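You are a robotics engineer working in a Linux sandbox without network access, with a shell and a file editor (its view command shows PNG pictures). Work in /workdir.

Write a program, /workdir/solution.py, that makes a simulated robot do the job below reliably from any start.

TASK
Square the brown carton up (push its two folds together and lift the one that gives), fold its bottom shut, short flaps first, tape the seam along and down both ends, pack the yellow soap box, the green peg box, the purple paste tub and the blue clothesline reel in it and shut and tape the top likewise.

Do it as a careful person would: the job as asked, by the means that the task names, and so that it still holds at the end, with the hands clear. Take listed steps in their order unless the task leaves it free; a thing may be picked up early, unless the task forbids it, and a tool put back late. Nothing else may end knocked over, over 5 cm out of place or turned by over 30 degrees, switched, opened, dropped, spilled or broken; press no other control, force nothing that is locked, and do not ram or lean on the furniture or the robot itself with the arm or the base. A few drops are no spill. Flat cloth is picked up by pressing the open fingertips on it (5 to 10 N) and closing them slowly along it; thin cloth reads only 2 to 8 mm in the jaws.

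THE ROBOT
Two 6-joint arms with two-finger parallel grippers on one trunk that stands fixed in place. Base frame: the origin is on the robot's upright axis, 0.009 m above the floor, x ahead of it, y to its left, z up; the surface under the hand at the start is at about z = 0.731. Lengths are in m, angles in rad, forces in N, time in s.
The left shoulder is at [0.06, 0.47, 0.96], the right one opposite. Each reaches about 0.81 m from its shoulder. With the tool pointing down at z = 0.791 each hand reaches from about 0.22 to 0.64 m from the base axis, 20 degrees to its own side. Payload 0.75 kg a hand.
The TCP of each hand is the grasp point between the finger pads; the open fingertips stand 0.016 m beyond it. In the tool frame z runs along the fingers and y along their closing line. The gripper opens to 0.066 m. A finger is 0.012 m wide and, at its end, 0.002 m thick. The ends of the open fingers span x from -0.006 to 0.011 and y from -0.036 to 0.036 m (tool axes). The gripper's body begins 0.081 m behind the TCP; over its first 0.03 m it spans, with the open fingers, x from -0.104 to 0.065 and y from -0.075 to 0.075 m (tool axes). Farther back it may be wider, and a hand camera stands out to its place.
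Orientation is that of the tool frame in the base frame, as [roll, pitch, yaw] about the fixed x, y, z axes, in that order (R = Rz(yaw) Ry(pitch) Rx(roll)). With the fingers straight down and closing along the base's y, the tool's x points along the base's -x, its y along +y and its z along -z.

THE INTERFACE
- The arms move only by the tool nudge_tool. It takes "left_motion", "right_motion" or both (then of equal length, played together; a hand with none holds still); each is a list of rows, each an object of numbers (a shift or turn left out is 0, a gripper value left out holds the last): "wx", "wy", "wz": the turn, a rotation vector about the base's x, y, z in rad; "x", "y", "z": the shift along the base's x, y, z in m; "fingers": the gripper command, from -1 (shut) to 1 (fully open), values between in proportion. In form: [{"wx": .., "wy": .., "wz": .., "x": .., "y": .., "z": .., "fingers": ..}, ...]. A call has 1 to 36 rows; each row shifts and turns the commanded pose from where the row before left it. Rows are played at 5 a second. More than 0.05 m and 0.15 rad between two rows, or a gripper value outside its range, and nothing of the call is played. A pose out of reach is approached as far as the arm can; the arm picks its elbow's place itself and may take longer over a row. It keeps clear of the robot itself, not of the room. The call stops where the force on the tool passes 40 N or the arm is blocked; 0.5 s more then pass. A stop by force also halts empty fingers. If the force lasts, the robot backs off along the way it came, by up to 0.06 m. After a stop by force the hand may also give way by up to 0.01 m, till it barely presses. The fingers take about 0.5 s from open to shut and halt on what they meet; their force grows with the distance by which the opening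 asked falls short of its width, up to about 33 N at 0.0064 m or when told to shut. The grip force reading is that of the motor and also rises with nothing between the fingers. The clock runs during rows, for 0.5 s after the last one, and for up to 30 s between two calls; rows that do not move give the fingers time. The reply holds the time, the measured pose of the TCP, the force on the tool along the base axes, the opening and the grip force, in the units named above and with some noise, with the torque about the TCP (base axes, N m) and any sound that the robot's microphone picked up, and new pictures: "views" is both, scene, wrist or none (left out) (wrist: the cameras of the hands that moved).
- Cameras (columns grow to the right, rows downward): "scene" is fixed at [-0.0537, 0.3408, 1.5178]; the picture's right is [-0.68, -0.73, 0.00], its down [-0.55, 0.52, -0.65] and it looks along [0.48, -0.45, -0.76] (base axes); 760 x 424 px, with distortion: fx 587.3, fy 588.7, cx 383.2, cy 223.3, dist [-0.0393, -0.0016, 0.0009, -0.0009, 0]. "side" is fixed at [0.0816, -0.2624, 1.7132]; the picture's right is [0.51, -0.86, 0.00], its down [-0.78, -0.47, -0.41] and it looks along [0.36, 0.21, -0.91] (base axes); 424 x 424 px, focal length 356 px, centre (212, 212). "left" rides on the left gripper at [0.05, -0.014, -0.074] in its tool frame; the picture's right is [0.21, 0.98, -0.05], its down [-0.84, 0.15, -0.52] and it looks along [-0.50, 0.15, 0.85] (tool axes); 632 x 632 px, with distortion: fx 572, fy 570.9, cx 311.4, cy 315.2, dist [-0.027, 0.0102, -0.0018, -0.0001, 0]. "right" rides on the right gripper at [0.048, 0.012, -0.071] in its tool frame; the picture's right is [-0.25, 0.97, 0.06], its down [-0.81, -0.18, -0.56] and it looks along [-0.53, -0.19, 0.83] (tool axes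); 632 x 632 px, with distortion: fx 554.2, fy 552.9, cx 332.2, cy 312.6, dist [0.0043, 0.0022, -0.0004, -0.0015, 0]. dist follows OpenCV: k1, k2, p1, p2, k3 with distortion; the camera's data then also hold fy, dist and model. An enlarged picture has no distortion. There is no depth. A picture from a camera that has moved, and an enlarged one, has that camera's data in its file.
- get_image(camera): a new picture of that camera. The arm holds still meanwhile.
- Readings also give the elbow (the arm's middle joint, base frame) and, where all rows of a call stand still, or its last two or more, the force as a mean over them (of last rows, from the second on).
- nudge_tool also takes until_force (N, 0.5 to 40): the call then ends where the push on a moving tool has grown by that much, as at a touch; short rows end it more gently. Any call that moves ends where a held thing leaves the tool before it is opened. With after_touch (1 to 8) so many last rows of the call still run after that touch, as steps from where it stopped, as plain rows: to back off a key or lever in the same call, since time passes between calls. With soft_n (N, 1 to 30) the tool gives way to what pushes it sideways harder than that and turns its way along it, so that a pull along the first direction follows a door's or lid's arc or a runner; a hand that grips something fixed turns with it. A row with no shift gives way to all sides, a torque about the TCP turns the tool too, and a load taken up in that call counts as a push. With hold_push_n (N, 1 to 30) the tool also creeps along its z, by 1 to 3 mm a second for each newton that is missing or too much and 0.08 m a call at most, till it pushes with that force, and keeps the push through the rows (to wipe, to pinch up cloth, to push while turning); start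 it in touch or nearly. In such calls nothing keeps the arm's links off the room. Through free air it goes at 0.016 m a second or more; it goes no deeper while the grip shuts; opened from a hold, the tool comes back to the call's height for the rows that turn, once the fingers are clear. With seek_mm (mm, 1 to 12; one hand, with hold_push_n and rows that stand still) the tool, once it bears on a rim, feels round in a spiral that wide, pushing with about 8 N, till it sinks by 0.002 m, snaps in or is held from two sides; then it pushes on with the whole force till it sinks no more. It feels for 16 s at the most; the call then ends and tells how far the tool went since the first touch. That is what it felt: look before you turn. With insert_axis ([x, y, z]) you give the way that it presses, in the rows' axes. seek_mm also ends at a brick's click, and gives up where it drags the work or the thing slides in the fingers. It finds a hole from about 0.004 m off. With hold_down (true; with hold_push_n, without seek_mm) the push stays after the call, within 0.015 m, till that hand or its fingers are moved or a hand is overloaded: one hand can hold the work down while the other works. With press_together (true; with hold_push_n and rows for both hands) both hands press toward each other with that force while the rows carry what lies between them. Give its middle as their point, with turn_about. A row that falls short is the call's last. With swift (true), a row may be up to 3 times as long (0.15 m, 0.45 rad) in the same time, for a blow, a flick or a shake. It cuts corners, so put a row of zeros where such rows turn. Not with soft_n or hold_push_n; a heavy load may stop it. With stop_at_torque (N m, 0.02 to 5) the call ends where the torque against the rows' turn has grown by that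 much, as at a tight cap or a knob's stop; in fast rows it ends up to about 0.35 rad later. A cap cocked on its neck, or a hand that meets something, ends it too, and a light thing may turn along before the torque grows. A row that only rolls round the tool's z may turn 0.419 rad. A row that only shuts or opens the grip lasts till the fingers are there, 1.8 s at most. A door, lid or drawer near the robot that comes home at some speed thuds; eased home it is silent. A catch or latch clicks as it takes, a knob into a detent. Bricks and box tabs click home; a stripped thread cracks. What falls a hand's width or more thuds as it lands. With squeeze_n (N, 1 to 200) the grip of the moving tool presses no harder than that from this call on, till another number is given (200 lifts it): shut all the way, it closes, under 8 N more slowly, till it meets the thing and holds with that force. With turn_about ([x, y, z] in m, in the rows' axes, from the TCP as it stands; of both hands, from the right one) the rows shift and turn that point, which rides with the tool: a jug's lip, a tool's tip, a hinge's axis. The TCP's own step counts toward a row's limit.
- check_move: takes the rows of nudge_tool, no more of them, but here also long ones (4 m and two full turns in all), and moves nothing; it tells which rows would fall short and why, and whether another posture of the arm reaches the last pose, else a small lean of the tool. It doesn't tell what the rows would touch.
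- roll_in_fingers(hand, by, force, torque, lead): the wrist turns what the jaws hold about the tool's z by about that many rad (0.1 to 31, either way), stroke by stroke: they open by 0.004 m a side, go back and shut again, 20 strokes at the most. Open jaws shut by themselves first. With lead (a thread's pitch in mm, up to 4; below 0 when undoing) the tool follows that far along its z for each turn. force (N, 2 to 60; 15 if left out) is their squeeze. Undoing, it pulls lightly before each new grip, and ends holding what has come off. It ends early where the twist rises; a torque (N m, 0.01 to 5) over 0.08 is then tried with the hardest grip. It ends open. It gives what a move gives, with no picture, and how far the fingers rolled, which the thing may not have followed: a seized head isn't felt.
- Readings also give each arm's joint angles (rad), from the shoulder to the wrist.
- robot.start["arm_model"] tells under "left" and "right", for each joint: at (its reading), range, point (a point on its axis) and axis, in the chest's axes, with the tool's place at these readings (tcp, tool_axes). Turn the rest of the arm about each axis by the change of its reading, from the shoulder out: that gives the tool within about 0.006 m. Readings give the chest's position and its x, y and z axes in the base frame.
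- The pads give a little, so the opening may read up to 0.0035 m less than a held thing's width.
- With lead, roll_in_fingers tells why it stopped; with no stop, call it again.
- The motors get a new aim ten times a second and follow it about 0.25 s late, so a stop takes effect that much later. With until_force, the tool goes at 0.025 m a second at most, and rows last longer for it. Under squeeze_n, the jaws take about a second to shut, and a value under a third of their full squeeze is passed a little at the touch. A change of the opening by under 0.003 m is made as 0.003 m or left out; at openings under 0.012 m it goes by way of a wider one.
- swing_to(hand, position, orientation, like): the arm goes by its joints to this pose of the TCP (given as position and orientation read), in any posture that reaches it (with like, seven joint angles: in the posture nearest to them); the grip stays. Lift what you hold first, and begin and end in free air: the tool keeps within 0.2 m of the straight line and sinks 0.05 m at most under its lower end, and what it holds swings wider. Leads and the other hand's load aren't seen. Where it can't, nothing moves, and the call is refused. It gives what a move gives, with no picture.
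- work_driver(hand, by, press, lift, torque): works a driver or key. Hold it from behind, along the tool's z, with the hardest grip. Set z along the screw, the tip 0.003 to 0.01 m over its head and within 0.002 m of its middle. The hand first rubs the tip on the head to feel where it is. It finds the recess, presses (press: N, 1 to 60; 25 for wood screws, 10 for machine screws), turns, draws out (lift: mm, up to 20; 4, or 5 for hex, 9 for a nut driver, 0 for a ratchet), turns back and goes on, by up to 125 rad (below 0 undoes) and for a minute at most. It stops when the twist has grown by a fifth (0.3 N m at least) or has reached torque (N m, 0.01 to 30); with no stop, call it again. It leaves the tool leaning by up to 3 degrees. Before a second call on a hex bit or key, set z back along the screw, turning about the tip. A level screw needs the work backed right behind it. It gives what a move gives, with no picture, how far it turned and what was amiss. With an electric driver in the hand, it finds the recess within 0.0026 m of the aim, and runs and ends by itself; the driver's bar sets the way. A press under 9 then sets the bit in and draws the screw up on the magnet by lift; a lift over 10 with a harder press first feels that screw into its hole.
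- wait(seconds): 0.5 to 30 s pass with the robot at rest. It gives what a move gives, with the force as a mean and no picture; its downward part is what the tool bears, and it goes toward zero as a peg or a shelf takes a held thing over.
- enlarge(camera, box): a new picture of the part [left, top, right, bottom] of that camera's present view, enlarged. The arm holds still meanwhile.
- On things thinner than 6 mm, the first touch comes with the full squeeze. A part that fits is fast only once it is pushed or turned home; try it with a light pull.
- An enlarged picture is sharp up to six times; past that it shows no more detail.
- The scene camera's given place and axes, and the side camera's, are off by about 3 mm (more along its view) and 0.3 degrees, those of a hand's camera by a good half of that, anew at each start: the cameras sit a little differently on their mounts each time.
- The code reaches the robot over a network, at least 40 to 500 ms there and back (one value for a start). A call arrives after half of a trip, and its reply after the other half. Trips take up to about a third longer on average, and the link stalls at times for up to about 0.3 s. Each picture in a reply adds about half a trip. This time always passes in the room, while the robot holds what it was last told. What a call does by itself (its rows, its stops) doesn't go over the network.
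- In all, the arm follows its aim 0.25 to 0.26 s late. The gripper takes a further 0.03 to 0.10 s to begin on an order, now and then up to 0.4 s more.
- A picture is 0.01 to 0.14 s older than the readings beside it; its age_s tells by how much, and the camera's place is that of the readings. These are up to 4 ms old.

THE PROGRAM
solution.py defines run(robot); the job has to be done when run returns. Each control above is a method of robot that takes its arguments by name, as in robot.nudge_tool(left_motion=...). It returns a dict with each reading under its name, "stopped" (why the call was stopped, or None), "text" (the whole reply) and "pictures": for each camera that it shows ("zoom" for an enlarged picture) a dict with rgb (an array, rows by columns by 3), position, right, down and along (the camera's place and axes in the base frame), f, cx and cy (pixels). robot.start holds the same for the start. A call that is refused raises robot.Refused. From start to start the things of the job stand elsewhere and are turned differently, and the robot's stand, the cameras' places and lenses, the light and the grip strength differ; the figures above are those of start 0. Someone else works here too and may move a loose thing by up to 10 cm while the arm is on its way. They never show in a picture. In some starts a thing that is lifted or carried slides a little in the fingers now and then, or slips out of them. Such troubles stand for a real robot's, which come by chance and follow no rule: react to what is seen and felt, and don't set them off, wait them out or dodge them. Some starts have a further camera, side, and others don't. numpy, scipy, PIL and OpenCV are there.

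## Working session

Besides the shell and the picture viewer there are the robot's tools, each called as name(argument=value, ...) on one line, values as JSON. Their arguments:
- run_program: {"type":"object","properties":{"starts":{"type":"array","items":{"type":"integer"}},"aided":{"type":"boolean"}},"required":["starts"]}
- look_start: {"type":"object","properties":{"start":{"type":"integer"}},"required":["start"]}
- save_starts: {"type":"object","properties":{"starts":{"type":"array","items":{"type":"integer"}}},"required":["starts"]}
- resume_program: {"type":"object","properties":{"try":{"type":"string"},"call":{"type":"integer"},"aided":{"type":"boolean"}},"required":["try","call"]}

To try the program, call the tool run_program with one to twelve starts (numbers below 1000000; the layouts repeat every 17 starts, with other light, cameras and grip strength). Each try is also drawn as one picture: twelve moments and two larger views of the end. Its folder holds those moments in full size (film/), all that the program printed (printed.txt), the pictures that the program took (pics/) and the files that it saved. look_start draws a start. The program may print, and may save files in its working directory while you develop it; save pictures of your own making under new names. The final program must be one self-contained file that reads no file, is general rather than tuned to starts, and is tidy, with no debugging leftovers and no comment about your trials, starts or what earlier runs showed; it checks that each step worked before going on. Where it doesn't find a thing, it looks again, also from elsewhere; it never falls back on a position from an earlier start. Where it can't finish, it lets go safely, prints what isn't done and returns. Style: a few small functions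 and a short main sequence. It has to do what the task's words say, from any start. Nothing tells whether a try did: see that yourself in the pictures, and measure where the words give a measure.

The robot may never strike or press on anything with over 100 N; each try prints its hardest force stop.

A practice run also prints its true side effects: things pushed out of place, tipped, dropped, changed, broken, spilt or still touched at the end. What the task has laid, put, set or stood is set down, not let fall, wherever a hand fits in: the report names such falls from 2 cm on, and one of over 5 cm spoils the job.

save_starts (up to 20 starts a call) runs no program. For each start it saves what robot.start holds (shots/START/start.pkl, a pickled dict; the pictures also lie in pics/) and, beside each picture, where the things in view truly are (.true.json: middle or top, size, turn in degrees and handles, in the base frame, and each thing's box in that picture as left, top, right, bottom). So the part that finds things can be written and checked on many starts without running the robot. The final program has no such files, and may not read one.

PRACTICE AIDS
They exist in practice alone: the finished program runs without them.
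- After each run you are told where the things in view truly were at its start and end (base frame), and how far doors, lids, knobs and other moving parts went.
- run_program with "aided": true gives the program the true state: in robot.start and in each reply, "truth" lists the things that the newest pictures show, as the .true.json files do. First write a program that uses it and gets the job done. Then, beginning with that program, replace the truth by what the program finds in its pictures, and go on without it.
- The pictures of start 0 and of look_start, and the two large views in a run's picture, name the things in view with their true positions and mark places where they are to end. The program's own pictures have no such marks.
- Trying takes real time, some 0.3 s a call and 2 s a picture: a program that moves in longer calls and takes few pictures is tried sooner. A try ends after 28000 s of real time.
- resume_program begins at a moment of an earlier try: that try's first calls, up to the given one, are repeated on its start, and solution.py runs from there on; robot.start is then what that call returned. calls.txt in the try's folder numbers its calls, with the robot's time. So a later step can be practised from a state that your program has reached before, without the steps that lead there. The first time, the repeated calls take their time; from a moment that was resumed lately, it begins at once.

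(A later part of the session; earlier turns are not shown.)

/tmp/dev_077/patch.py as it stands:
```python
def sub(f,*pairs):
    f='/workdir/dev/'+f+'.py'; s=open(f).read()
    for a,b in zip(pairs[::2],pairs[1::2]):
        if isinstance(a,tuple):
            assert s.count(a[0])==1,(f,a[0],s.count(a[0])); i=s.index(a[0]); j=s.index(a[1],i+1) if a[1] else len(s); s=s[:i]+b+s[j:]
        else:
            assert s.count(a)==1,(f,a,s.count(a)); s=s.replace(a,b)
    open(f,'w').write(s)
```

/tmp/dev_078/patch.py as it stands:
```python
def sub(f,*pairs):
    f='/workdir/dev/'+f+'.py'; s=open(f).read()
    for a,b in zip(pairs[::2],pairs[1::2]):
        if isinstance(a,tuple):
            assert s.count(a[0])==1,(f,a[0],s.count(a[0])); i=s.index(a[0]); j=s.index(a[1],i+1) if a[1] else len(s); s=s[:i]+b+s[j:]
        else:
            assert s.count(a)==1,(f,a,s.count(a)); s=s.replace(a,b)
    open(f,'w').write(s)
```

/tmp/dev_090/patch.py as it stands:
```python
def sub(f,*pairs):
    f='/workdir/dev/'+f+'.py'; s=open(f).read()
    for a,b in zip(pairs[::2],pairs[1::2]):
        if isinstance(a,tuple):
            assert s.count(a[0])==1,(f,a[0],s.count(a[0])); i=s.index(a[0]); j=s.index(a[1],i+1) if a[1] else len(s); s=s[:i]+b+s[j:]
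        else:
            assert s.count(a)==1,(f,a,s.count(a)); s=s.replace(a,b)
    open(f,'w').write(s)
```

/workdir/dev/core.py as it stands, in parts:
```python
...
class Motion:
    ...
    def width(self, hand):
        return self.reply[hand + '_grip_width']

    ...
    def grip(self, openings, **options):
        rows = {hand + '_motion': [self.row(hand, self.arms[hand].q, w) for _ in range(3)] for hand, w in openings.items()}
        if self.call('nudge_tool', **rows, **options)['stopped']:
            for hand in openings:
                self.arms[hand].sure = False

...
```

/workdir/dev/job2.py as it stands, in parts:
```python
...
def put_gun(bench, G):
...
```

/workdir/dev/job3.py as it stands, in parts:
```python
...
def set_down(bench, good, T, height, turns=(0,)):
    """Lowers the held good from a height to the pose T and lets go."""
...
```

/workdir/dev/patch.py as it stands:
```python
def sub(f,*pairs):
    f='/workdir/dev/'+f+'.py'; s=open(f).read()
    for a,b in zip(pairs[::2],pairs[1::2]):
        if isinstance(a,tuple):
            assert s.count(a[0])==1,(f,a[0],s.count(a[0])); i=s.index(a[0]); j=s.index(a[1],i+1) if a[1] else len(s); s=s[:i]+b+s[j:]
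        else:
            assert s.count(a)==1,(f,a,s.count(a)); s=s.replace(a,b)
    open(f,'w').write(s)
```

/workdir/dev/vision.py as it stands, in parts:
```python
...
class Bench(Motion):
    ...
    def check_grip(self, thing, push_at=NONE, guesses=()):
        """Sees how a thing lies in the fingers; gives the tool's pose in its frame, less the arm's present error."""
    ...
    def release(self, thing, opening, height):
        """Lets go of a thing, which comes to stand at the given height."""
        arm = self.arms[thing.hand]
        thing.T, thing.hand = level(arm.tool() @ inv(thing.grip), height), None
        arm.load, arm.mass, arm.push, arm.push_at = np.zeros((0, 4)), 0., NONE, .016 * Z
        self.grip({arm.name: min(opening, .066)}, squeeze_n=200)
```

View /workdir/pics/m.png

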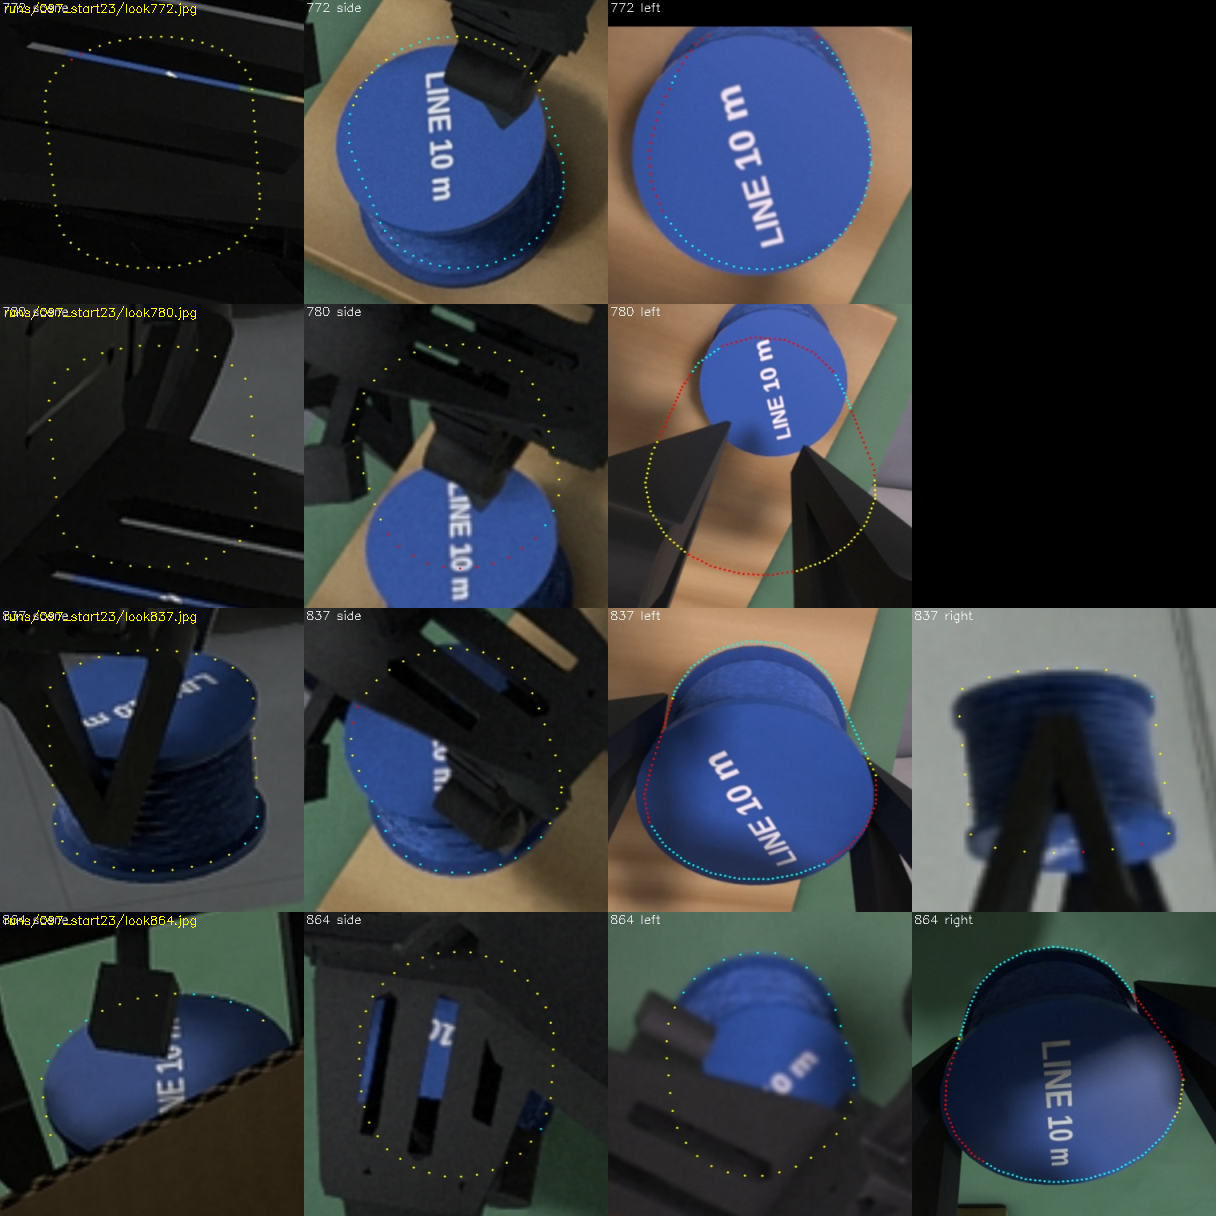

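```bash
cd /workdir/dev; cat > p.py <<'E'
from patch import sub
sub('core',
"any(self.arms[hand].mass and self.width(hand) < .012 for hand in paths)","any(self.arms[hand].mass for hand in paths)")
sub('job3',
("    for thing in bench.things.values():\n        with suppress","    for hand, arm in bench.arms.items():\n        with"),
'''    for thing in filter(lambda t: t.hand, bench.things.values()):
        with suppress(Failed):
            bench.grip({thing.hand: 0})
            if thing.name in GOODS:
                bench.check_grip(thing)
                set_down(bench, thing, thing.home, .07)
            else:
                put_gun(bench, thing.home)
        if thing.hand and bench.width(thing.hand) < .012:
            bench.release(thing, .02, thing.home[2, 3])
''',
"tries=4","tries=5")
E
python3 p.py; ./stub None 3 0
```

```text
(no output)
```

run_program(starts=[26,27,28,29,30,31,32,33], aided=true)

```text
start 26: the program ran to its end; ended at 1919 s after 985 calls; force stops 1, the hardest at 40 N; side effects: none; picture: runs/098_start26/film.png
truly, at the start (base frame, m): brown carton middle [0.383, -0.17, 0.741], turned -106.0 degrees; yellow soap box middle [0.514, 0.089, 0.767], turned 104.0 degrees; brown carton inside top [0.34, -0.158, 0.828], turned -106.0 degrees; green peg box middle [0.41, 0.095, 0.769], turned 127.0 degrees; purple paste tub middle [0.335, 0.171, 0.769], turned 105.0 degrees; blue clothesline reel middle [0.337, 0.067, 0.77], turned 125.0 degrees; goods board middle [0.414, 0.088, 0.745], turned 82.0 degrees; brown carton left bottom flap middle [0.306, -0.112, 0.748], turned to 0.0 degrees (shut 90.0, open 0.0); brown carton front bottom flap middle [0.293, -0.145, 0.741], turned to 0.0 degrees (shut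 90.0, open 0.0); brown carton left wall middle [0.392, -0.137, 0.748], turned to 2.0 degrees (shut 90.0, open 0.0); brown carton back bottom flap middle [0.246, -0.308, 0.751], turned to 0.0 degrees (shut 90.0, open 0.0); brown carton back wall middle [0.337, -0.334, 0.751], turned to 178.0 degrees (shut 90.0, open 0.0); brown carton left top flap middle [0.479, -0.161, 0.748], turned to 0.0 degrees (shut 90.0, open 0.0); brown carton front top flap middle [0.473, -0.196, 0.741], turned to 0.0 degrees (shut 90.0, open 0.0); brown carton back top flap middle [0.427, -0.359, 0.751], turned to 0.0 degrees (shut 90.0, open 0.0); carton leaflet middle [0.665, -0.288, 0.872], turned -97.0 degrees
truly, at the end (base frame, m): brown carton middle [0.499, -0.139, 0.792], turned -66.0 degrees; purple paste tub middle [0.465, -0.171, 0.763], turned 38.0 degrees; blue clothesline reel middle [0.389, -0.208, 0.764], turned 147.0 degrees; brown carton left wall middle [0.37, -0.066, 0.792], turned to 88.1 degrees (shut 90.0, open 0.0); brown carton right top flap middle [0.452, -0.249, 0.835], turned to 93.9 degrees (shut 90.0, open 0.0); brown carton right wall middle [0.47, -0.288, 0.792], turned to 88.1 degrees (shut 90.0, open 0.0); brown carton left top flap middle [0.389, -0.105, 0.838], turned to 89.9 degrees (shut 90.0, open 0.0); red tape gun middle [0.322, -0.558, 0.768], turned -68.0 degrees; goods board middle [0.414, 0.088, 0.745], turned 82.0 degrees; carton leaflet middle [0.665, -0.288, 0.872], turned -97.0 degrees; brown carton back top flap middle [0.382, -0.197, 0.842], turned to 90.2 degrees (shut 90.0, open 0.0); brown carton right bottom flap middle [0.451, -0.249, 0.745], turned to 89.7 degrees (shut 90.0, open 0.0); brown carton front top flap middle [0.459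, -0.157, 0.842], turned to 90.2 degrees (shut 90.0, open 0.0); brown carton back wall middle [0.342, -0.215, 0.791], turned to 91.9 degrees (shut 90.0, open 0.0); brown carton back bottom flap middle [0.382, -0.197, 0.741], turned to 90.0 degrees (shut 90.0, open 0.0); brown carton front bottom flap middle [0.459, -0.157, 0.741], turned to 90.0 degrees (shut 90.0, open 0.0)
truly, parts that move: brown carton left bottom flap turns from 90 (shut) to 0 (open) degrees: 0 at the start, 0 to 100.6 on the way, 89.7 at the end; brown carton front bottom flap turns from 90 (shut) to 0 (open) degrees: 0 at the start, 0 to 90.3 on the way, 90 at the end; brown carton left wall turns from 90 (shut) to 0 (open) degrees: 2 at the start, 2 to 133 on the way, 88.1 at the end; brown carton back bottom flap turns from 90 (shut) to 0 (open) degrees: 0 at the start, -11.9 to 90.3 on the way, 90 at the end; brown carton back wall turns from 90 (shut) to 0 (open) degrees: 178 at the start, 47 to 178 on the way, 91.9 at the end; brown carton left top flap turns from 90 (shut) to 0 (open) degrees: 0 at the start, 0 to 91.9 on the way, 89.9 at the end; brown carton front top flap turns from 90 (shut) to 0 (open) degrees: 0 at the start, -1.4 to 90.3 on the way, 90.2 at the end; brown carton back top flap turns from 90 (shut) to 0 (open) degrees: 0 at the start, -0.2 to 90.3 on the way, 90.2 at the end
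!! 482 a thing has slipped out of the fingers ['pack:167', 'put_in:149', 'hand_over:124', 'pick:80', 'move:335', 'play:54', 'play:312']

start 27: the program ran to its end; ended at 1543 s after 841 calls; force stops 0; side effects: none; picture: runs/098_start27/film.png
truly, at the start (base frame, m): brown carton middle [0.373, -0.131, 0.745], turned -88.0 degrees; yellow soap box middle [0.299, 0.107, 0.773], turned 97.0 degrees; brown carton inside top [0.329, -0.133, 0.832], turned -88.0 degrees; green peg box middle [0.377, 0.131, 0.775], turned 104.0 degrees; purple paste tub middle [0.476, 0.108, 0.773], turned -38.0 degrees; blue clothesline reel middle [0.44, 0.171, 0.773], turned 173.0 degrees; brown carton left bottom flap middle [0.282, -0.1, 0.752], turned to 0.0 degrees (shut 90.0, open 0.0); brown carton left wall middle [0.372, -0.096, 0.752], turned to 2.0 degrees (shut 90.0, open 0.0); brown carton front bottom flap middle [0.28, -0.135, 0.745], turned to 0.0 degrees (shut 90.0, open 0.0); brown carton left top flap middle [0.462, -0.092, 0.752], turned to 0.0 degrees (shut 90.0, open 0.0); brown carton front top flap middle [0.467, -0.127, 0.745], turned to 0.0 degrees (shut 90.0, open 0.0); brown carton back bottom flap middle [0.287, -0.305, 0.755], turned to 0.0 degrees (shut 90.0, open 0.0); brown carton back wall middle [0.381, -0.301, 0.755], turned to 178.0 degrees (shut 90.0, open 0.0); goods board middle [0.392, 0.115, 0.749], turned -82.0 degrees; brown carton back top flap middle [0.474, -0.297, 0.755], turned to 0.0 degrees (shut 90.0, open 0.0); carton leaflet middle [0.706, -0.221, 0.876], turned -91.0 degrees
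truly, at the end (base frame, m): brown carton middle [0.48, -0.205, 0.796], turned -71.0 degrees; red tape gun middle [0.446, -0.599, 0.772], turned 23.0 degrees; goods board middle [0.392, 0.115, 0.749], turned -82.0 degrees; brown carton right top flap middle [0.423, -0.308, 0.839], turned to 94.8 degrees (shut 90.0, open 0.0); brown carton left wall middle [0.358, -0.118, 0.796], turned to 89.3 degrees (shut 90.0, open 0.0); brown carton right wall middle [0.437, -0.349, 0.796], turned to 89.3 degrees (shut 90.0, open 0.0); brown carton left top flap middle [0.373, -0.159, 0.843], turned to 90.0 degrees (shut 90.0, open 0.0); brown carton back top flap middle [0.357, -0.249, 0.846], turned to 90.2 degrees (shut 90.0, open 0.0); brown carton back wall middle [0.316, -0.263, 0.796], turned to 90.7 degrees (shut 90.0, open 0.0); brown carton right bottom flap middle [0.423, -0.308, 0.749], turned to 89.7 degrees (shut 90.0, open 0.0); brown carton front top flap middle [0.439, -0.219, 0.846], turned to 90.3 degrees (shut 90.0, open 0.0)
truly, parts that move: brown carton left bottom flap turns from 90 (shut) to 0 (open) degrees: 0 at the start, 0 to 100.9 on the way, 89.7 at the end; brown carton left wall turns from 90 (shut) to 0 (open) degrees: 2 at the start, 2 to 133.8 on the way, 89.3 at the end; brown carton front bottom flap turns from 90 (shut) to 0 (open) degrees: 0 at the start, 0 to 90.3 on the way, 90 at the end; brown carton left top flap turns from 90 (shut) to 0 (open) degrees: 0 at the start, 0 to 99.4 on the way, 90 at the end; brown carton front top flap turns from 90 (shut) to 0 (open) degrees: 0 at the start, -0.3 to 90.3 on the way, 90.3 at the end; brown carton back bottom flap turns from 90 (shut) to 0 (open) degrees: 0 at the start, -11.7 to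 90.3 on the way, 90 at the end; brown carton back wall turns from 90 (shut) to 0 (open) degrees: 178 at the start, 46.2 to 178 on the way, 90.7 at the end; brown carton back top flap turns from 90 (shut) to 0 (open) degrees: 0 at the start, 0 to 90.3 on the way, 90.2 at the end

start 28: the program ran to its end; ended at 928 s after 431 calls; force stops 1, the hardest at 42 N; side effects: none; picture: runs/098_start28/film.png
truly, at the start (base frame, m): brown carton middle [0.413, -0.245, 0.739], turned -103.0 degrees; yellow soap box middle [0.559, -0.01, 0.767], turned -66.0 degrees; brown carton inside top [0.369, -0.235, 0.826], turned -103.0 degrees; green peg box middle [0.476, -0.008, 0.769], turned 117.0 degrees; purple paste tub middle [0.393, -0.045, 0.769], turned 87.0 degrees; blue clothesline reel middle [0.398, 0.056, 0.767], turned 97.0 degrees; brown carton back wall middle [0.375, -0.411, 0.749], turned to 178.0 degrees (shut 90.0, open 0.0); brown carton back top flap middle [0.467, -0.431, 0.749], turned to 0.0 degrees (shut 90.0, open 0.0); brown carton back bottom flap middle [0.284, -0.39, 0.749], turned to 0.0 degrees (shut 90.0, open 0.0); brown carton front top flap middle [0.504, -0.265, 0.739], turned to 0.0 degrees (shut 90.0, open 0.0); brown carton left wall middle [0.42, -0.211, 0.746], turned to 2.0 degrees (shut 90.0, open 0.0); brown carton left top flap middle [0.508, -0.23, 0.746], turned to 0.0 degrees (shut 90.0, open 0.0); brown carton front bottom flap middle [0.321, -0.224, 0.739], turned to 0.0 degrees (shut 90.0, open 0.0); brown carton left bottom flap middle [0.333, -0.191, 0.746], turned to 0.0 degrees (shut 90.0, open 0.0); goods board middle [0.476, -0.012, 0.744], turned 80.0 degrees; red tape gun middle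 [0.442, -0.666, 0.766], turned -35.0 degrees
truly, at the end (base frame, m): brown carton middle [0.334, -0.319, 0.874], turned -46.0 degrees; yellow soap box middle [0.559, -0.01, 0.767], turned -66.0 degrees; brown carton inside top [0.396, -0.259, 0.918], turned -46.0 degrees; green peg box middle [0.476, -0.008, 0.769], turned 117.0 degrees; purple paste tub middle [0.393, -0.045, 0.769], turned 87.0 degrees; blue clothesline reel middle [0.398, 0.056, 0.767], turned 97.0 degrees; brown carton left bottom flap middle [0.342, -0.205, 0.92], turned to 90.0 degrees (shut 90.0, open 0.0); brown carton left wall middle [0.313, -0.174, 0.874], turned to 88.0 degrees (shut 90.0, open 0.0); brown carton front bottom flap middle [0.365, -0.289, 0.924], turned to 90.2 degrees (shut 90.0, open 0.0); brown carton back bottom flap middle [0.431, -0.232, 0.924], turned to 90.3 degrees (shut 90.0, open 0.0); brown carton left top flap middle [0.313, -0.174, 0.784], turned to 0.5 degrees (shut 90.0, open 0.0); brown carton back wall middle [0.462, -0.202, 0.874], turned to 92.0 degrees (shut 90.0, open 0.0); brown carton right bottom flap middle [0.454, -0.316, 0.917], turned to 94.6 degrees (shut 90.0, open 0.0); brown carton back top flap middle [0.462, -0.202, 0.78], turned to 0.1 degrees (shut 90.0, open 0.0); red tape gun middle [0.55, -0.872, 0.786], turned 14.0 degrees; brown carton right wall middle [0.484, -0.348, 0.874], turned to 88.0 degrees (shut 90.0, open 0.0)
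truly, parts that move: brown carton back wall turns from 90 (shut) to 0 (open) degrees: 178 at the start, 45.7 to 178 on the way, 92 at the end; brown carton back top flap turns from 90 (shut) to 0 (open) degrees: 0 at the start, -0.9 to 3.3 on the way, 0.1 at the end; brown carton back bottom flap turns from 90 (shut) to 0 (open) degrees: 0 at the start, -10.3 to 90.3 on the way, 90.3 at the end; brown carton front top flap turns from 90 (shut) to 0 (open) degrees: 0 at the start, -1.3 to 1.5 on the way, 0.3 at the end; brown carton left wall turns from 90 (shut) to 0 (open) degrees: 2 at the start, 2 to 134.3 on the way, 88 at the end; brown carton left top flap turns from 90 (shut) to 0 (open) degrees: 0 at the start, 0 to 5.9 on the way, 0.5 at the end; brown carton front bottom flap turns from 90 (shut) to 0 (open) degrees: 0 at the start, -0.1 to 90.3 on the way, 90.2 at the end; brown carton left bottom flap turns from 90 (shut) to 0 (open) degrees: 0 at the start, 0 to 102 on the way, 90 at the end
!! 345 a thing has slipped out of the fingers ['tape_bottom:399', 'tape:302', 'put_gun:202', 'go:50', 'go:418', 'travel:455', 'cover:450', 'play:54', 'play:312']
!! 388 the gun is not to be seen ['tape_bottom:399', 'tape:300', 'take_gun:179', 'approach:442', 'find:504']
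!! 427 the gun is not to be seen ['tape_bottom:399', 'tape:300', 'take_gun:179', 'approach:442', 'find:504']
FAILED 431 taping the bottom

start 29: the program ran to its end; ended at 1841 s after 1012 calls; force stops 1, the hardest at 40 N; side effects: none; picture: runs/098_start29/film.png
truly, at the start (base frame, m): brown carton middle [0.311, -0.283, 0.737], turned -88.0 degrees; yellow soap box middle [0.288, 0.004, 0.764], turned 83.0 degrees; brown carton inside top [0.267, -0.285, 0.824], turned -88.0 degrees; green peg box middle [0.378, 0.013, 0.765], turned -18.0 degrees; purple paste tub middle [0.483, 0.053, 0.765], turned 143.0 degrees; blue clothesline reel middle [0.474, -0.037, 0.766], turned 122.0 degrees; brown carton back top flap middle [0.412, -0.449, 0.747], turned to 0.0 degrees (shut 90.0, open 0.0); carton leaflet middle [0.598, -0.42, 0.868], turned -89.0 degrees; brown carton back wall middle [0.318, -0.453, 0.747], turned to 178.0 degrees (shut 90.0, open 0.0); brown carton front top flap middle [0.405, -0.279, 0.737], turned to 0.0 degrees (shut 90.0, open 0.0); goods board middle [0.382, 0.019, 0.742], turned -91.0 degrees; brown carton left top flap middle [0.4, -0.245, 0.744], turned to 0.0 degrees (shut 90.0, open 0.0); brown carton left wall middle [0.31, -0.248, 0.744], turned to 2.0 degrees (shut 90.0, open 0.0); brown carton back bottom flap middle [0.225, -0.457, 0.747], turned to 0.0 degrees (shut 90.0, open 0.0); brown carton front bottom flap middle [0.218, -0.287, 0.737], turned to 0.0 degrees (shut 90.0, open 0.0); brown carton left bottom flap middle [0.22, -0.252, 0.744], turned to 0.0 degrees (shut 90.0, open 0.0)
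truly, at the end (base frame, m): brown carton middle [0.417, -0.23, 0.788], turned -76.0 degrees; yellow soap box middle [0.273, -0.202, 0.759], turned 107.0 degrees; brown carton inside top [0.332, -0.251, 0.743], turned -76.0 degrees; green peg box middle [0.378, 0.013, 0.765], turned -18.0 degrees; purple paste tub middle [0.483, 0.053, 0.765], turned 143.0 degrees; blue clothesline reel middle [0.474, -0.037, 0.766], turned 122.0 degrees; brown carton front top flap middle [0.416, -0.23, 0.882], turned to 0.3 degrees (shut 90.0, open 0.0); brown carton left top flap middle [0.304, -0.136, 0.878], turned to -0.4 degrees (shut 90.0, open 0.0); brown carton right top flap middle [0.363, -0.372, 0.878], turned to 0.0 degrees (shut 90.0, open 0.0); brown carton back top flap middle [0.25, -0.278, 0.882], turned to 0.2 degrees (shut 90.0, open 0.0); brown carton left wall middle [0.304, -0.136, 0.788], turned to 87.8 degrees (shut 90.0, open 0.0); brown carton front bottom flap middle [0.375, -0.241, 0.738], turned to 90.2 degrees (shut 90.0, open 0.0); brown carton left bottom flap middle [0.316, -0.177, 0.741], turned to 89.9 degrees (shut 90.0, open 0.0); brown carton right wall middle [0.362, -0.372, 0.788], turned to 87.8 degrees (shut 90.0, open 0.0); brown carton back wall middle [0.25, -0.278, 0.788], turned to 92.2 degrees (shut 90.0, open 0.0); brown carton right bottom flap middle [0.351, -0.331, 0.741], turned to 89.9 degrees (shut 90.0, open 0.0)
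truly, parts that move: brown carton back top flap turns from 90 (shut) to 0 (open) degrees: 0 at the start, -1.1 to 2.7 on the way, 0.2 at the end; brown carton back wall turns from 90 (shut) to 0 (open) degrees: 178 at the start, 45 to 178 on the way, 92.2 at the end; brown carton front top flap turns from 90 (shut) to 0 (open) degrees: 0 at the start, 0 to 2.4 on the way, 0.3 at the end; brown carton left top flap turns from 90 (shut) to 0 (open) degrees: 0 at the start, -1.3 to 0.1 on the way, -0.4 at the end; brown carton left wall turns from 90 (shut) to 0 (open) degrees: 2 at the start, 2 to 135 on the way, 87.8 at the end; brown carton back bottom flap turns from 90 (shut) to 0 (open) degrees: 0 at the start, -11.2 to 90.3 on the way, 90.2 at the end; brown carton front bottom flap turns from 90 (shut) to 0 (open) degrees: 0 at the start, -0.7 to 90.3 on the way, 90.2 at the end; brown carton left bottom flap turns from 90 (shut) to 0 (open) degrees: 0 at the start, -0.9 to 101.4 on the way, 89.9 at the end
!! 369 the carton does not stay square ['square_up:165']
!! 964 the peg box is not to be seen ['pack:167', 'put_in:150', 'pick:71', 'approach:442', 'find:504']
!! 988 the peg box is not to be seen ['pack:163', 'find_good:66']
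!! 1010 the peg box is not to be seen ['pack:163', 'find_good:66']
FAILED 1012 packing the peg box

start 30: the program ran to its end; ended at 2259 s after 1116 calls; force stops 2, the hardest at 44 N; side effects: none; picture: runs/098_start30/film.png
truly, at the start (base frame, m): brown carton middle [0.332, -0.087, 0.745], turned -82.0 degrees; yellow soap box middle [0.321, 0.119, 0.772], turned -57.0 degrees; brown carton inside top [0.287, -0.093, 0.831], turned -82.0 degrees; green peg box middle [0.42, 0.136, 0.774], turned 101.0 degrees; purple paste tub middle [0.482, 0.2, 0.775], turned 125.0 degrees; blue clothesline reel middle [0.491, 0.125, 0.774], turned 16.0 degrees; brown carton left wall middle [0.327, -0.052, 0.751], turned to 2.0 degrees (shut 90.0, open 0.0); brown carton left bottom flap middle [0.238, -0.065, 0.751], turned to 0.0 degrees (shut 90.0, open 0.0); brown carton front bottom flap middle [0.239, -0.1, 0.745], turned to 0.0 degrees (shut 90.0, open 0.0); brown carton left top flap middle [0.416, -0.039, 0.751], turned to 0.0 degrees (shut 90.0, open 0.0); brown carton front top flap middle [0.424, -0.073, 0.745], turned to 0.0 degrees (shut 90.0, open 0.0); brown carton back wall middle [0.356, -0.255, 0.754], turned to 178.0 degrees (shut 90.0, open 0.0); brown carton back bottom flap middle [0.263, -0.268, 0.754], turned to 0.0 degrees (shut 90.0, open 0.0); brown carton back top flap middle [0.449, -0.241, 0.754], turned to 0.0 degrees (shut 90.0, open 0.0); goods board middle [0.413, 0.154, 0.749], turned -78.0 degrees; carton leaflet middle [0.672, -0.161, 0.875], turned -84.0 degrees
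truly, at the end (base frame, m): brown carton middle [0.472, -0.161, 0.795], turned -66.0 degrees; red tape gun middle [0.411, -0.523, 0.772], turned -51.0 degrees; goods board middle [0.413, 0.155, 0.749], turned -78.0 degrees; brown carton right top flap middle [0.424, -0.27, 0.842], turned to 89.9 degrees (shut 90.0, open 0.0); brown carton left wall middle [0.345, -0.086, 0.795], turned to 88.5 degrees (shut 90.0, open 0.0); brown carton right wall middle [0.442, -0.31, 0.795], turned to 88.5 degrees (shut 90.0, open 0.0); brown carton left top flap middle [0.363, -0.125, 0.842], turned to 89.9 degrees (shut 90.0, open 0.0); brown carton back top flap middle [0.354, -0.217, 0.846], turned to 90.2 degrees (shut 90.0, open 0.0); brown carton back wall middle [0.315, -0.234, 0.795], turned to 91.5 degrees (shut 90.0, open 0.0); brown carton right bottom flap middle [0.424, -0.27, 0.748], turned to 89.7 degrees (shut 90.0, open 0.0); brown carton front top flap middle [0.433, -0.178, 0.846], turned to 90.2 degrees (shut 90.0, open 0.0)
truly, parts that move: brown carton left wall turns from 90 (shut) to 0 (open) degrees: 2 at the start, 2 to 135 on the way, 88.5 at the end; brown carton left bottom flap turns from 90 (shut) to 0 (open) degrees: 0 at the start, 0 to 96.8 on the way, 89.7 at the end; brown carton front bottom flap turns from 90 (shut) to 0 (open) degrees: 0 at the start, -0.5 to 90.3 on the way, 90 at the end; brown carton left top flap turns from 90 (shut) to 0 (open) degrees: 0 at the start, 0 to 90 on the way, 89.9 at the end; brown carton front top flap turns from 90 (shut) to 0 (open) degrees: 0 at the start, -0.3 to 90.3 on the way, 90.2 at the end; brown carton back wall turns from 90 (shut) to 0 (open) degrees: 178 at the start, 45 to 178 on the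 way, 91.5 at the end; brown carton back bottom flap turns from 90 (shut) to 0 (open) degrees: 0 at the start, -9.9 to 90.3 on the way, 90 at the end; brown carton back top flap turns from 90 (shut) to 0 (open) degrees: 0 at the start, -0.1 to 90.3 on the way, 90.2 at the end
!! 471 the tape has a gap ['tape_bottom:399', 'tape:303', 'check_tape:290']

start 31: the program ran to its end; ended at 1174 s after 618 calls; force stops 0; side effects: none; picture: runs/098_start31/film.png
truly, at the start (base frame, m): brown carton middle [0.424, -0.091, 0.75], turned -76.0 degrees; yellow soap box middle [0.492, 0.22, 0.778], turned 116.0 degrees; brown carton inside top [0.381, -0.101, 0.836], turned -76.0 degrees; green peg box middle [0.425, 0.171, 0.78], turned -67.0 degrees; purple paste tub middle [0.576, 0.173, 0.779], turned 35.0 degrees; blue clothesline reel middle [0.567, 0.254, 0.778], turned 1.0 degrees; brown carton left bottom flap middle [0.328, -0.077, 0.756], turned to 0.0 degrees (shut 90.0, open 0.0); brown carton front bottom flap middle [0.333, -0.112, 0.75], turned to 0.0 degrees (shut 90.0, open 0.0); brown carton left wall middle [0.416, -0.056, 0.756], turned to 2.0 degrees (shut 90.0, open 0.0); brown carton back bottom flap middle [0.372, -0.278, 0.759], turned to 0.0 degrees (shut 90.0, open 0.0); goods board middle [0.507, 0.202, 0.754], turned -69.0 degrees; brown carton back wall middle [0.464, -0.256, 0.759], turned to 178.0 degrees (shut 90.0, open 0.0); brown carton left top flap middle [0.503, -0.035, 0.756], turned to 0.0 degrees (shut 90.0, open 0.0); brown carton front top flap middle [0.515, -0.069, 0.75], turned to 0.0 degrees (shut 90.0, open 0.0); brown carton back top flap middle [0.555, -0.234, 0.759], turned to 0.0 degrees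 (shut 90.0, open 0.0)
truly, at the end (base frame, m): brown carton middle [0.381, -0.291, 0.884], turned -40.0 degrees; yellow soap box middle [0.492, 0.22, 0.778], turned 116.0 degrees; brown carton inside top [0.437, -0.225, 0.929], turned -40.0 degrees; green peg box middle [0.425, 0.171, 0.78], turned -67.0 degrees; purple paste tub middle [0.576, 0.173, 0.779], turned 35.0 degrees; blue clothesline reel middle [0.567, 0.254, 0.778], turned 1.0 degrees; brown carton right bottom flap middle [0.501, -0.276, 0.931], turned to 89.9 degrees (shut 90.0, open 0.0); brown carton right wall middle [0.533, -0.304, 0.884], turned to 87.8 degrees (shut 90.0, open 0.0); brown carton left wall middle [0.345, -0.149, 0.884], turned to 87.8 degrees (shut 90.0, open 0.0); brown carton left bottom flap middle [0.378, -0.177, 0.931], turned to 89.9 degrees (shut 90.0, open 0.0); red tape gun middle [0.549, -0.541, 0.777], turned 32.0 degrees; brown carton front bottom flap middle [0.409, -0.258, 0.935], turned to 90.1 degrees (shut 90.0, open 0.0); brown carton left top flap middle [0.345, -0.149, 0.794], turned to 0.0 degrees (shut 90.0, open 0.0); brown carton right top flap middle [0.533, -0.304, 0.794], turned to -0.1 degrees (shut 90.0, open 0.0); brown carton back bottom flap middle [0.469, -0.195, 0.935], turned to 90.1 degrees (shut 90.0, open 0.0); brown carton front top flap middle [0.382, -0.291, 0.79], turned to 0.6 degrees (shut 90.0, open 0.0)
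truly, parts that move: brown carton left bottom flap turns from 90 (shut) to 0 (open) degrees: 0 at the start, 0 to 92.2 on the way, 89.9 at the end; brown carton front bottom flap turns from 90 (shut) to 0 (open) degrees: 0 at the start, 0 to 90.3 on the way, 90.1 at the end; brown carton left wall turns from 90 (shut) to 0 (open) degrees: 2 at the start, 2 to 135 on the way, 87.8 at the end; brown carton back bottom flap turns from 90 (shut) to 0 (open) degrees: 0 at the start, -10.5 to 90.3 on the way, 90.1 at the end; brown carton back wall turns from 90 (shut) to 0 (open) degrees: 178 at the start, 45 to 178 on the way, 92.2 at the end; brown carton left top flap turns from 90 (shut) to 0 (open) degrees: 0 at the start, 0 to 0 on the way, 0 at the end; brown carton front top flap turns from 90 (shut) to 0 (open) degrees: 0 at the start, -0.5 to 2.1 on the way, 0.6 at the end; brown carton back top flap turns from 90 (shut) to 0 (open) degrees: 0 at the start, -3.1 to 2.8 on the way, -0.3 at the end
!! 320 the roller finds no hold on the carton ['tape_bottom:399', 'tape:301', 'run_tape:261', 'roll:222']
!! 429 the roller finds no hold on the carton ['tape_bottom:399', 'tape:301', 'run_tape:261', 'roll:222']
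!! 596 there is no place for the carton ['turn_over:422', 'best_place:400']
!! 606 the carton is not as expected ['turn_over:419', 'see_carton:18', 'look:75', 'look:514']
!! 616 the carton is not as expected ['turn_over:419', 'see_carton:18', 'look:75', 'look:514']
FAILED 618 turning the carton upright

start 32: the program ran to its end; ended at 1257 s after 695 calls; force stops 0; side effects: none; picture: runs/098_start32/film.png
truly, at the start (base frame, m): brown carton middle [0.375, -0.163, 0.741], turned -93.0 degrees; yellow soap box middle [0.276, 0.077, 0.768], turned 104.0 degrees; brown carton inside top [0.33, -0.161, 0.828], turned -93.0 degrees; green peg box middle [0.362, 0.127, 0.77], turned -40.0 degrees; purple paste tub middle [0.457, 0.09, 0.77], turned 47.0 degrees; blue clothesline reel middle [0.4, 0.178, 0.771], turned -71.0 degrees; goods board middle [0.36, 0.12, 0.746], turned -68.0 degrees; brown carton left bottom flap middle [0.287, -0.124, 0.748], turned to 0.0 degrees (shut 90.0, open 0.0); brown carton left wall middle [0.377, -0.128, 0.748], turned to 2.0 degrees (shut 90.0, open 0.0); brown carton front bottom flap middle [0.281, -0.159, 0.741], turned to 0.0 degrees (shut 90.0, open 0.0); brown carton left top flap middle [0.467, -0.133, 0.748], turned to 0.0 degrees (shut 90.0, open 0.0); brown carton front top flap middle [0.469, -0.168, 0.741], turned to 0.0 degrees (shut 90.0, open 0.0); brown carton back bottom flap middle [0.273, -0.328, 0.751], turned to 0.0 degrees (shut 90.0, open 0.0); brown carton back wall middle [0.366, -0.333, 0.751], turned to 178.0 degrees (shut 90.0, open 0.0); brown carton back top flap middle [0.46, -0.338, 0.751], turned to 0.0 degrees (shut 90.0, open 0.0); carton leaflet middle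 [0.694, -0.122, 0.872], turned -87.0 degrees
truly, at the end (base frame, m): brown carton middle [0.34, -0.312, 0.876], turned -47.0 degrees; yellow soap box middle [0.276, 0.077, 0.768], turned 104.0 degrees; brown carton inside top [0.404, -0.253, 0.921], turned -47.0 degrees; green peg box middle [0.362, 0.127, 0.77], turned -40.0 degrees; purple paste tub middle [0.457, 0.09, 0.77], turned 47.0 degrees; blue clothesline reel middle [0.4, 0.178, 0.771], turned -71.0 degrees; red tape gun middle [0.432, -0.56, 0.768], turned 47.0 degrees; brown carton left bottom flap middle [0.352, -0.199, 0.923], turned to 89.9 degrees (shut 90.0, open 0.0); brown carton back bottom flap middle [0.44, -0.229, 0.927], turned to 90.1 degrees (shut 90.0, open 0.0); brown carton left wall middle [0.324, -0.166, 0.876], turned to 87.7 degrees (shut 90.0, open 0.0); brown carton back wall middle [0.472, -0.2, 0.876], turned to 92.3 degrees (shut 90.0, open 0.0); brown carton front bottom flap middle [0.372, -0.283, 0.927], turned to 90.1 degrees (shut 90.0, open 0.0); brown carton left top flap middle [0.324, -0.166, 0.786], turned to 0.0 degrees (shut 90.0, open 0.0); brown carton right bottom flap middle [0.461, -0.313, 0.92], turned to 93.8 degrees (shut 90.0, open 0.0); brown carton back top flap middle [0.472, -0.2, 0.782], turned to 1.0 degrees (shut 90.0, open 0.0); brown carton right wall middle [0.489, -0.346, 0.876], turned to 87.7 degrees (shut 90.0, open 0.0)
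truly, parts that move: brown carton left bottom flap turns from 90 (shut) to 0 (open) degrees: 0 at the start, 0 to 93.9 on the way, 89.9 at the end; brown carton left wall turns from 90 (shut) to 0 (open) degrees: 2 at the start, 2 to 134.7 on the way, 87.7 at the end; brown carton front bottom flap turns from 90 (shut) to 0 (open) degrees: 0 at the start, 0 to 90.3 on the way, 90.1 at the end; brown carton left top flap turns from 90 (shut) to 0 (open) degrees: 0 at the start, 0 to 0 on the way, 0 at the end; brown carton front top flap turns from 90 (shut) to 0 (open) degrees: 0 at the start, -0.1 to 1.8 on the way, 1.6 at the end; brown carton back bottom flap turns from 90 (shut) to 0 (open) degrees: 0 at the start, -11.9 to 90.3 on the way, 90.1 at the end; brown carton back wall turns from 90 (shut) to 0 (open) degrees: 178 at the start, 45.3 to 178 on the way, 92.3 at the end; brown carton back top flap turns from 90 (shut) to 0 (open) degrees: 0 at the start, -0.6 to 2.2 on the way, 1 at the end
!! 426 the tape has a gap ['tape_bottom:399', 'tape:303', 'check_tape:290']
!! 575 the tape has a gap ['tape_bottom:399', 'tape:303', 'check_tape:290']
!! 677 the roller finds no hold on the carton ['tape_bottom:399', 'tape:301', 'run_tape:261', 'roll:222']
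FAILED 695 taping the bottom

start 33: the program ran to its end; ended at 901 s after 439 calls; force stops 2, the hardest at 49 N; side effects: none; picture: runs/098_start33/film.png
truly, at the start (base frame, m): brown carton middle [0.337, -0.134, 0.742], turned -80.0 degrees; yellow soap box middle [0.538, 0.144, 0.768], turned -101.0 degrees; brown carton inside top [0.293, -0.142, 0.829], turned -80.0 degrees; green peg box middle [0.442, 0.187, 0.77], turned -80.0 degrees; purple paste tub middle [0.354, 0.124, 0.77], turned -10.0 degrees; blue clothesline reel middle [0.369, 0.229, 0.771], turned -109.0 degrees; goods board middle [0.436, 0.173, 0.746], turned 84.0 degrees; brown carton left wall middle [0.331, -0.099, 0.749], turned to 2.0 degrees (shut 90.0, open 0.0); brown carton left top flap middle [0.419, -0.083, 0.749], turned to 0.0 degrees (shut 90.0, open 0.0); brown carton left bottom flap middle [0.242, -0.116, 0.749], turned to 0.0 degrees (shut 90.0, open 0.0); brown carton front bottom flap middle [0.245, -0.151, 0.742], turned to 0.0 degrees (shut 90.0, open 0.0); brown carton front top flap middle [0.429, -0.117, 0.742], turned to 0.0 degrees (shut 90.0, open 0.0); brown carton back wall middle [0.368, -0.301, 0.752], turned to 178.0 degrees (shut 90.0, open 0.0); brown carton back bottom flap middle [0.275, -0.318, 0.752], turned to 0.0 degrees (shut 90.0, open 0.0); brown carton back top flap middle [0.46, -0.284, 0.752], turned to 0.0 degrees (shut 90.0, open 0.0); carton leaflet middle [0.716, -0.184, 0.873], turned -99.0 degrees
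truly, at the end (base frame, m): brown carton middle [0.269, -0.24, 0.877], turned -75.0 degrees; yellow soap box middle [0.538, 0.144, 0.768], turned -101.0 degrees; brown carton inside top [0.353, -0.217, 0.922], turned -75.0 degrees; green peg box middle [0.442, 0.187, 0.77], turned -80.0 degrees; purple paste tub middle [0.354, 0.124, 0.77], turned -10.0 degrees; blue clothesline reel middle [0.369, 0.229, 0.771], turned -109.0 degrees; brown carton left bottom flap middle [0.331, -0.145, 0.925], turned to 88.9 degrees (shut 90.0, open 0.0); brown carton front bottom flap middle [0.303, -0.231, 0.954], turned to 53.0 degrees (shut 90.0, open 0.0); brown carton back bottom flap middle [0.405, -0.209, 0.954], turned to 53.4 degrees (shut 90.0, open 0.0); brown carton left wall middle [0.322, -0.103, 0.877], turned to 87.8 degrees (shut 90.0, open 0.0); brown carton right bottom flap middle [0.376, -0.296, 0.921], turned to 94.2 degrees (shut 90.0, open 0.0); brown carton back wall middle [0.438, -0.2, 0.877], turned to 92.2 degrees (shut 90.0, open 0.0); brown carton left top flap middle [0.322, -0.103, 0.787], turned to 0.0 degrees (shut 90.0, open 0.0); brown carton right wall middle [0.386, -0.338, 0.877], turned to 87.8 degrees (shut 90.0, open 0.0); brown carton front top flap middle [0.267, -0.241, 0.783], turned to -2.6 degrees (shut 90.0, open 0.0); brown carton back top flap middle [0.439, -0.2, 0.783], turned to -0.9 degrees (shut 90.0, open 0.0)
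truly, parts that move: brown carton left wall turns from 90 (shut) to 0 (open) degrees: 2 at the start, 2 to 133.5 on the way, 87.8 at the end; brown carton left top flap turns from 90 (shut) to 0 (open) degrees: 0 at the start, 0 to 0 on the way, 0 at the end; brown carton left bottom flap turns from 90 (shut) to 0 (open) degrees: 0 at the start, 0 to 101.7 on the way, 88.9 at the end; brown carton front bottom flap turns from 90 (shut) to 0 (open) degrees: 0 at the start, -0.1 to 90.3 on the way, 53 at the end; brown carton front top flap turns from 90 (shut) to 0 (open) degrees: 0 at the start, -4.2 to 2 on the way, -2.6 at the end; brown carton back wall turns from 90 (shut) to 0 (open) degrees: 178 at the start, 46.5 to 178 on the way, 92.2 at the end; brown carton back bottom flap turns from 90 (shut) to 0 (open) degrees: 0 at the start, -12.1 to 90.3 on the way, 53.4 at the end; brown carton back top flap turns from 90 (shut) to 0 (open) degrees: 0 at the start, -1 to 0.8 on the way, -0.9 at the end
!! 339 a thing has slipped out of the fingers ['tape_bottom:399', 'tape:301', 'run_tape:244', 'move:335', 'play:54', 'play:312']
!! 389 the gun is not to be seen ['tape_bottom:399', 'tape:300', 'take_gun:179', 'approach:442', 'find:504']
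!! 435 the gun is not to be seen ['tape_bottom:399', 'tape:300', 'take_gun:179', 'approach:442', 'find:504']
FAILED 439 taping the bottom
```

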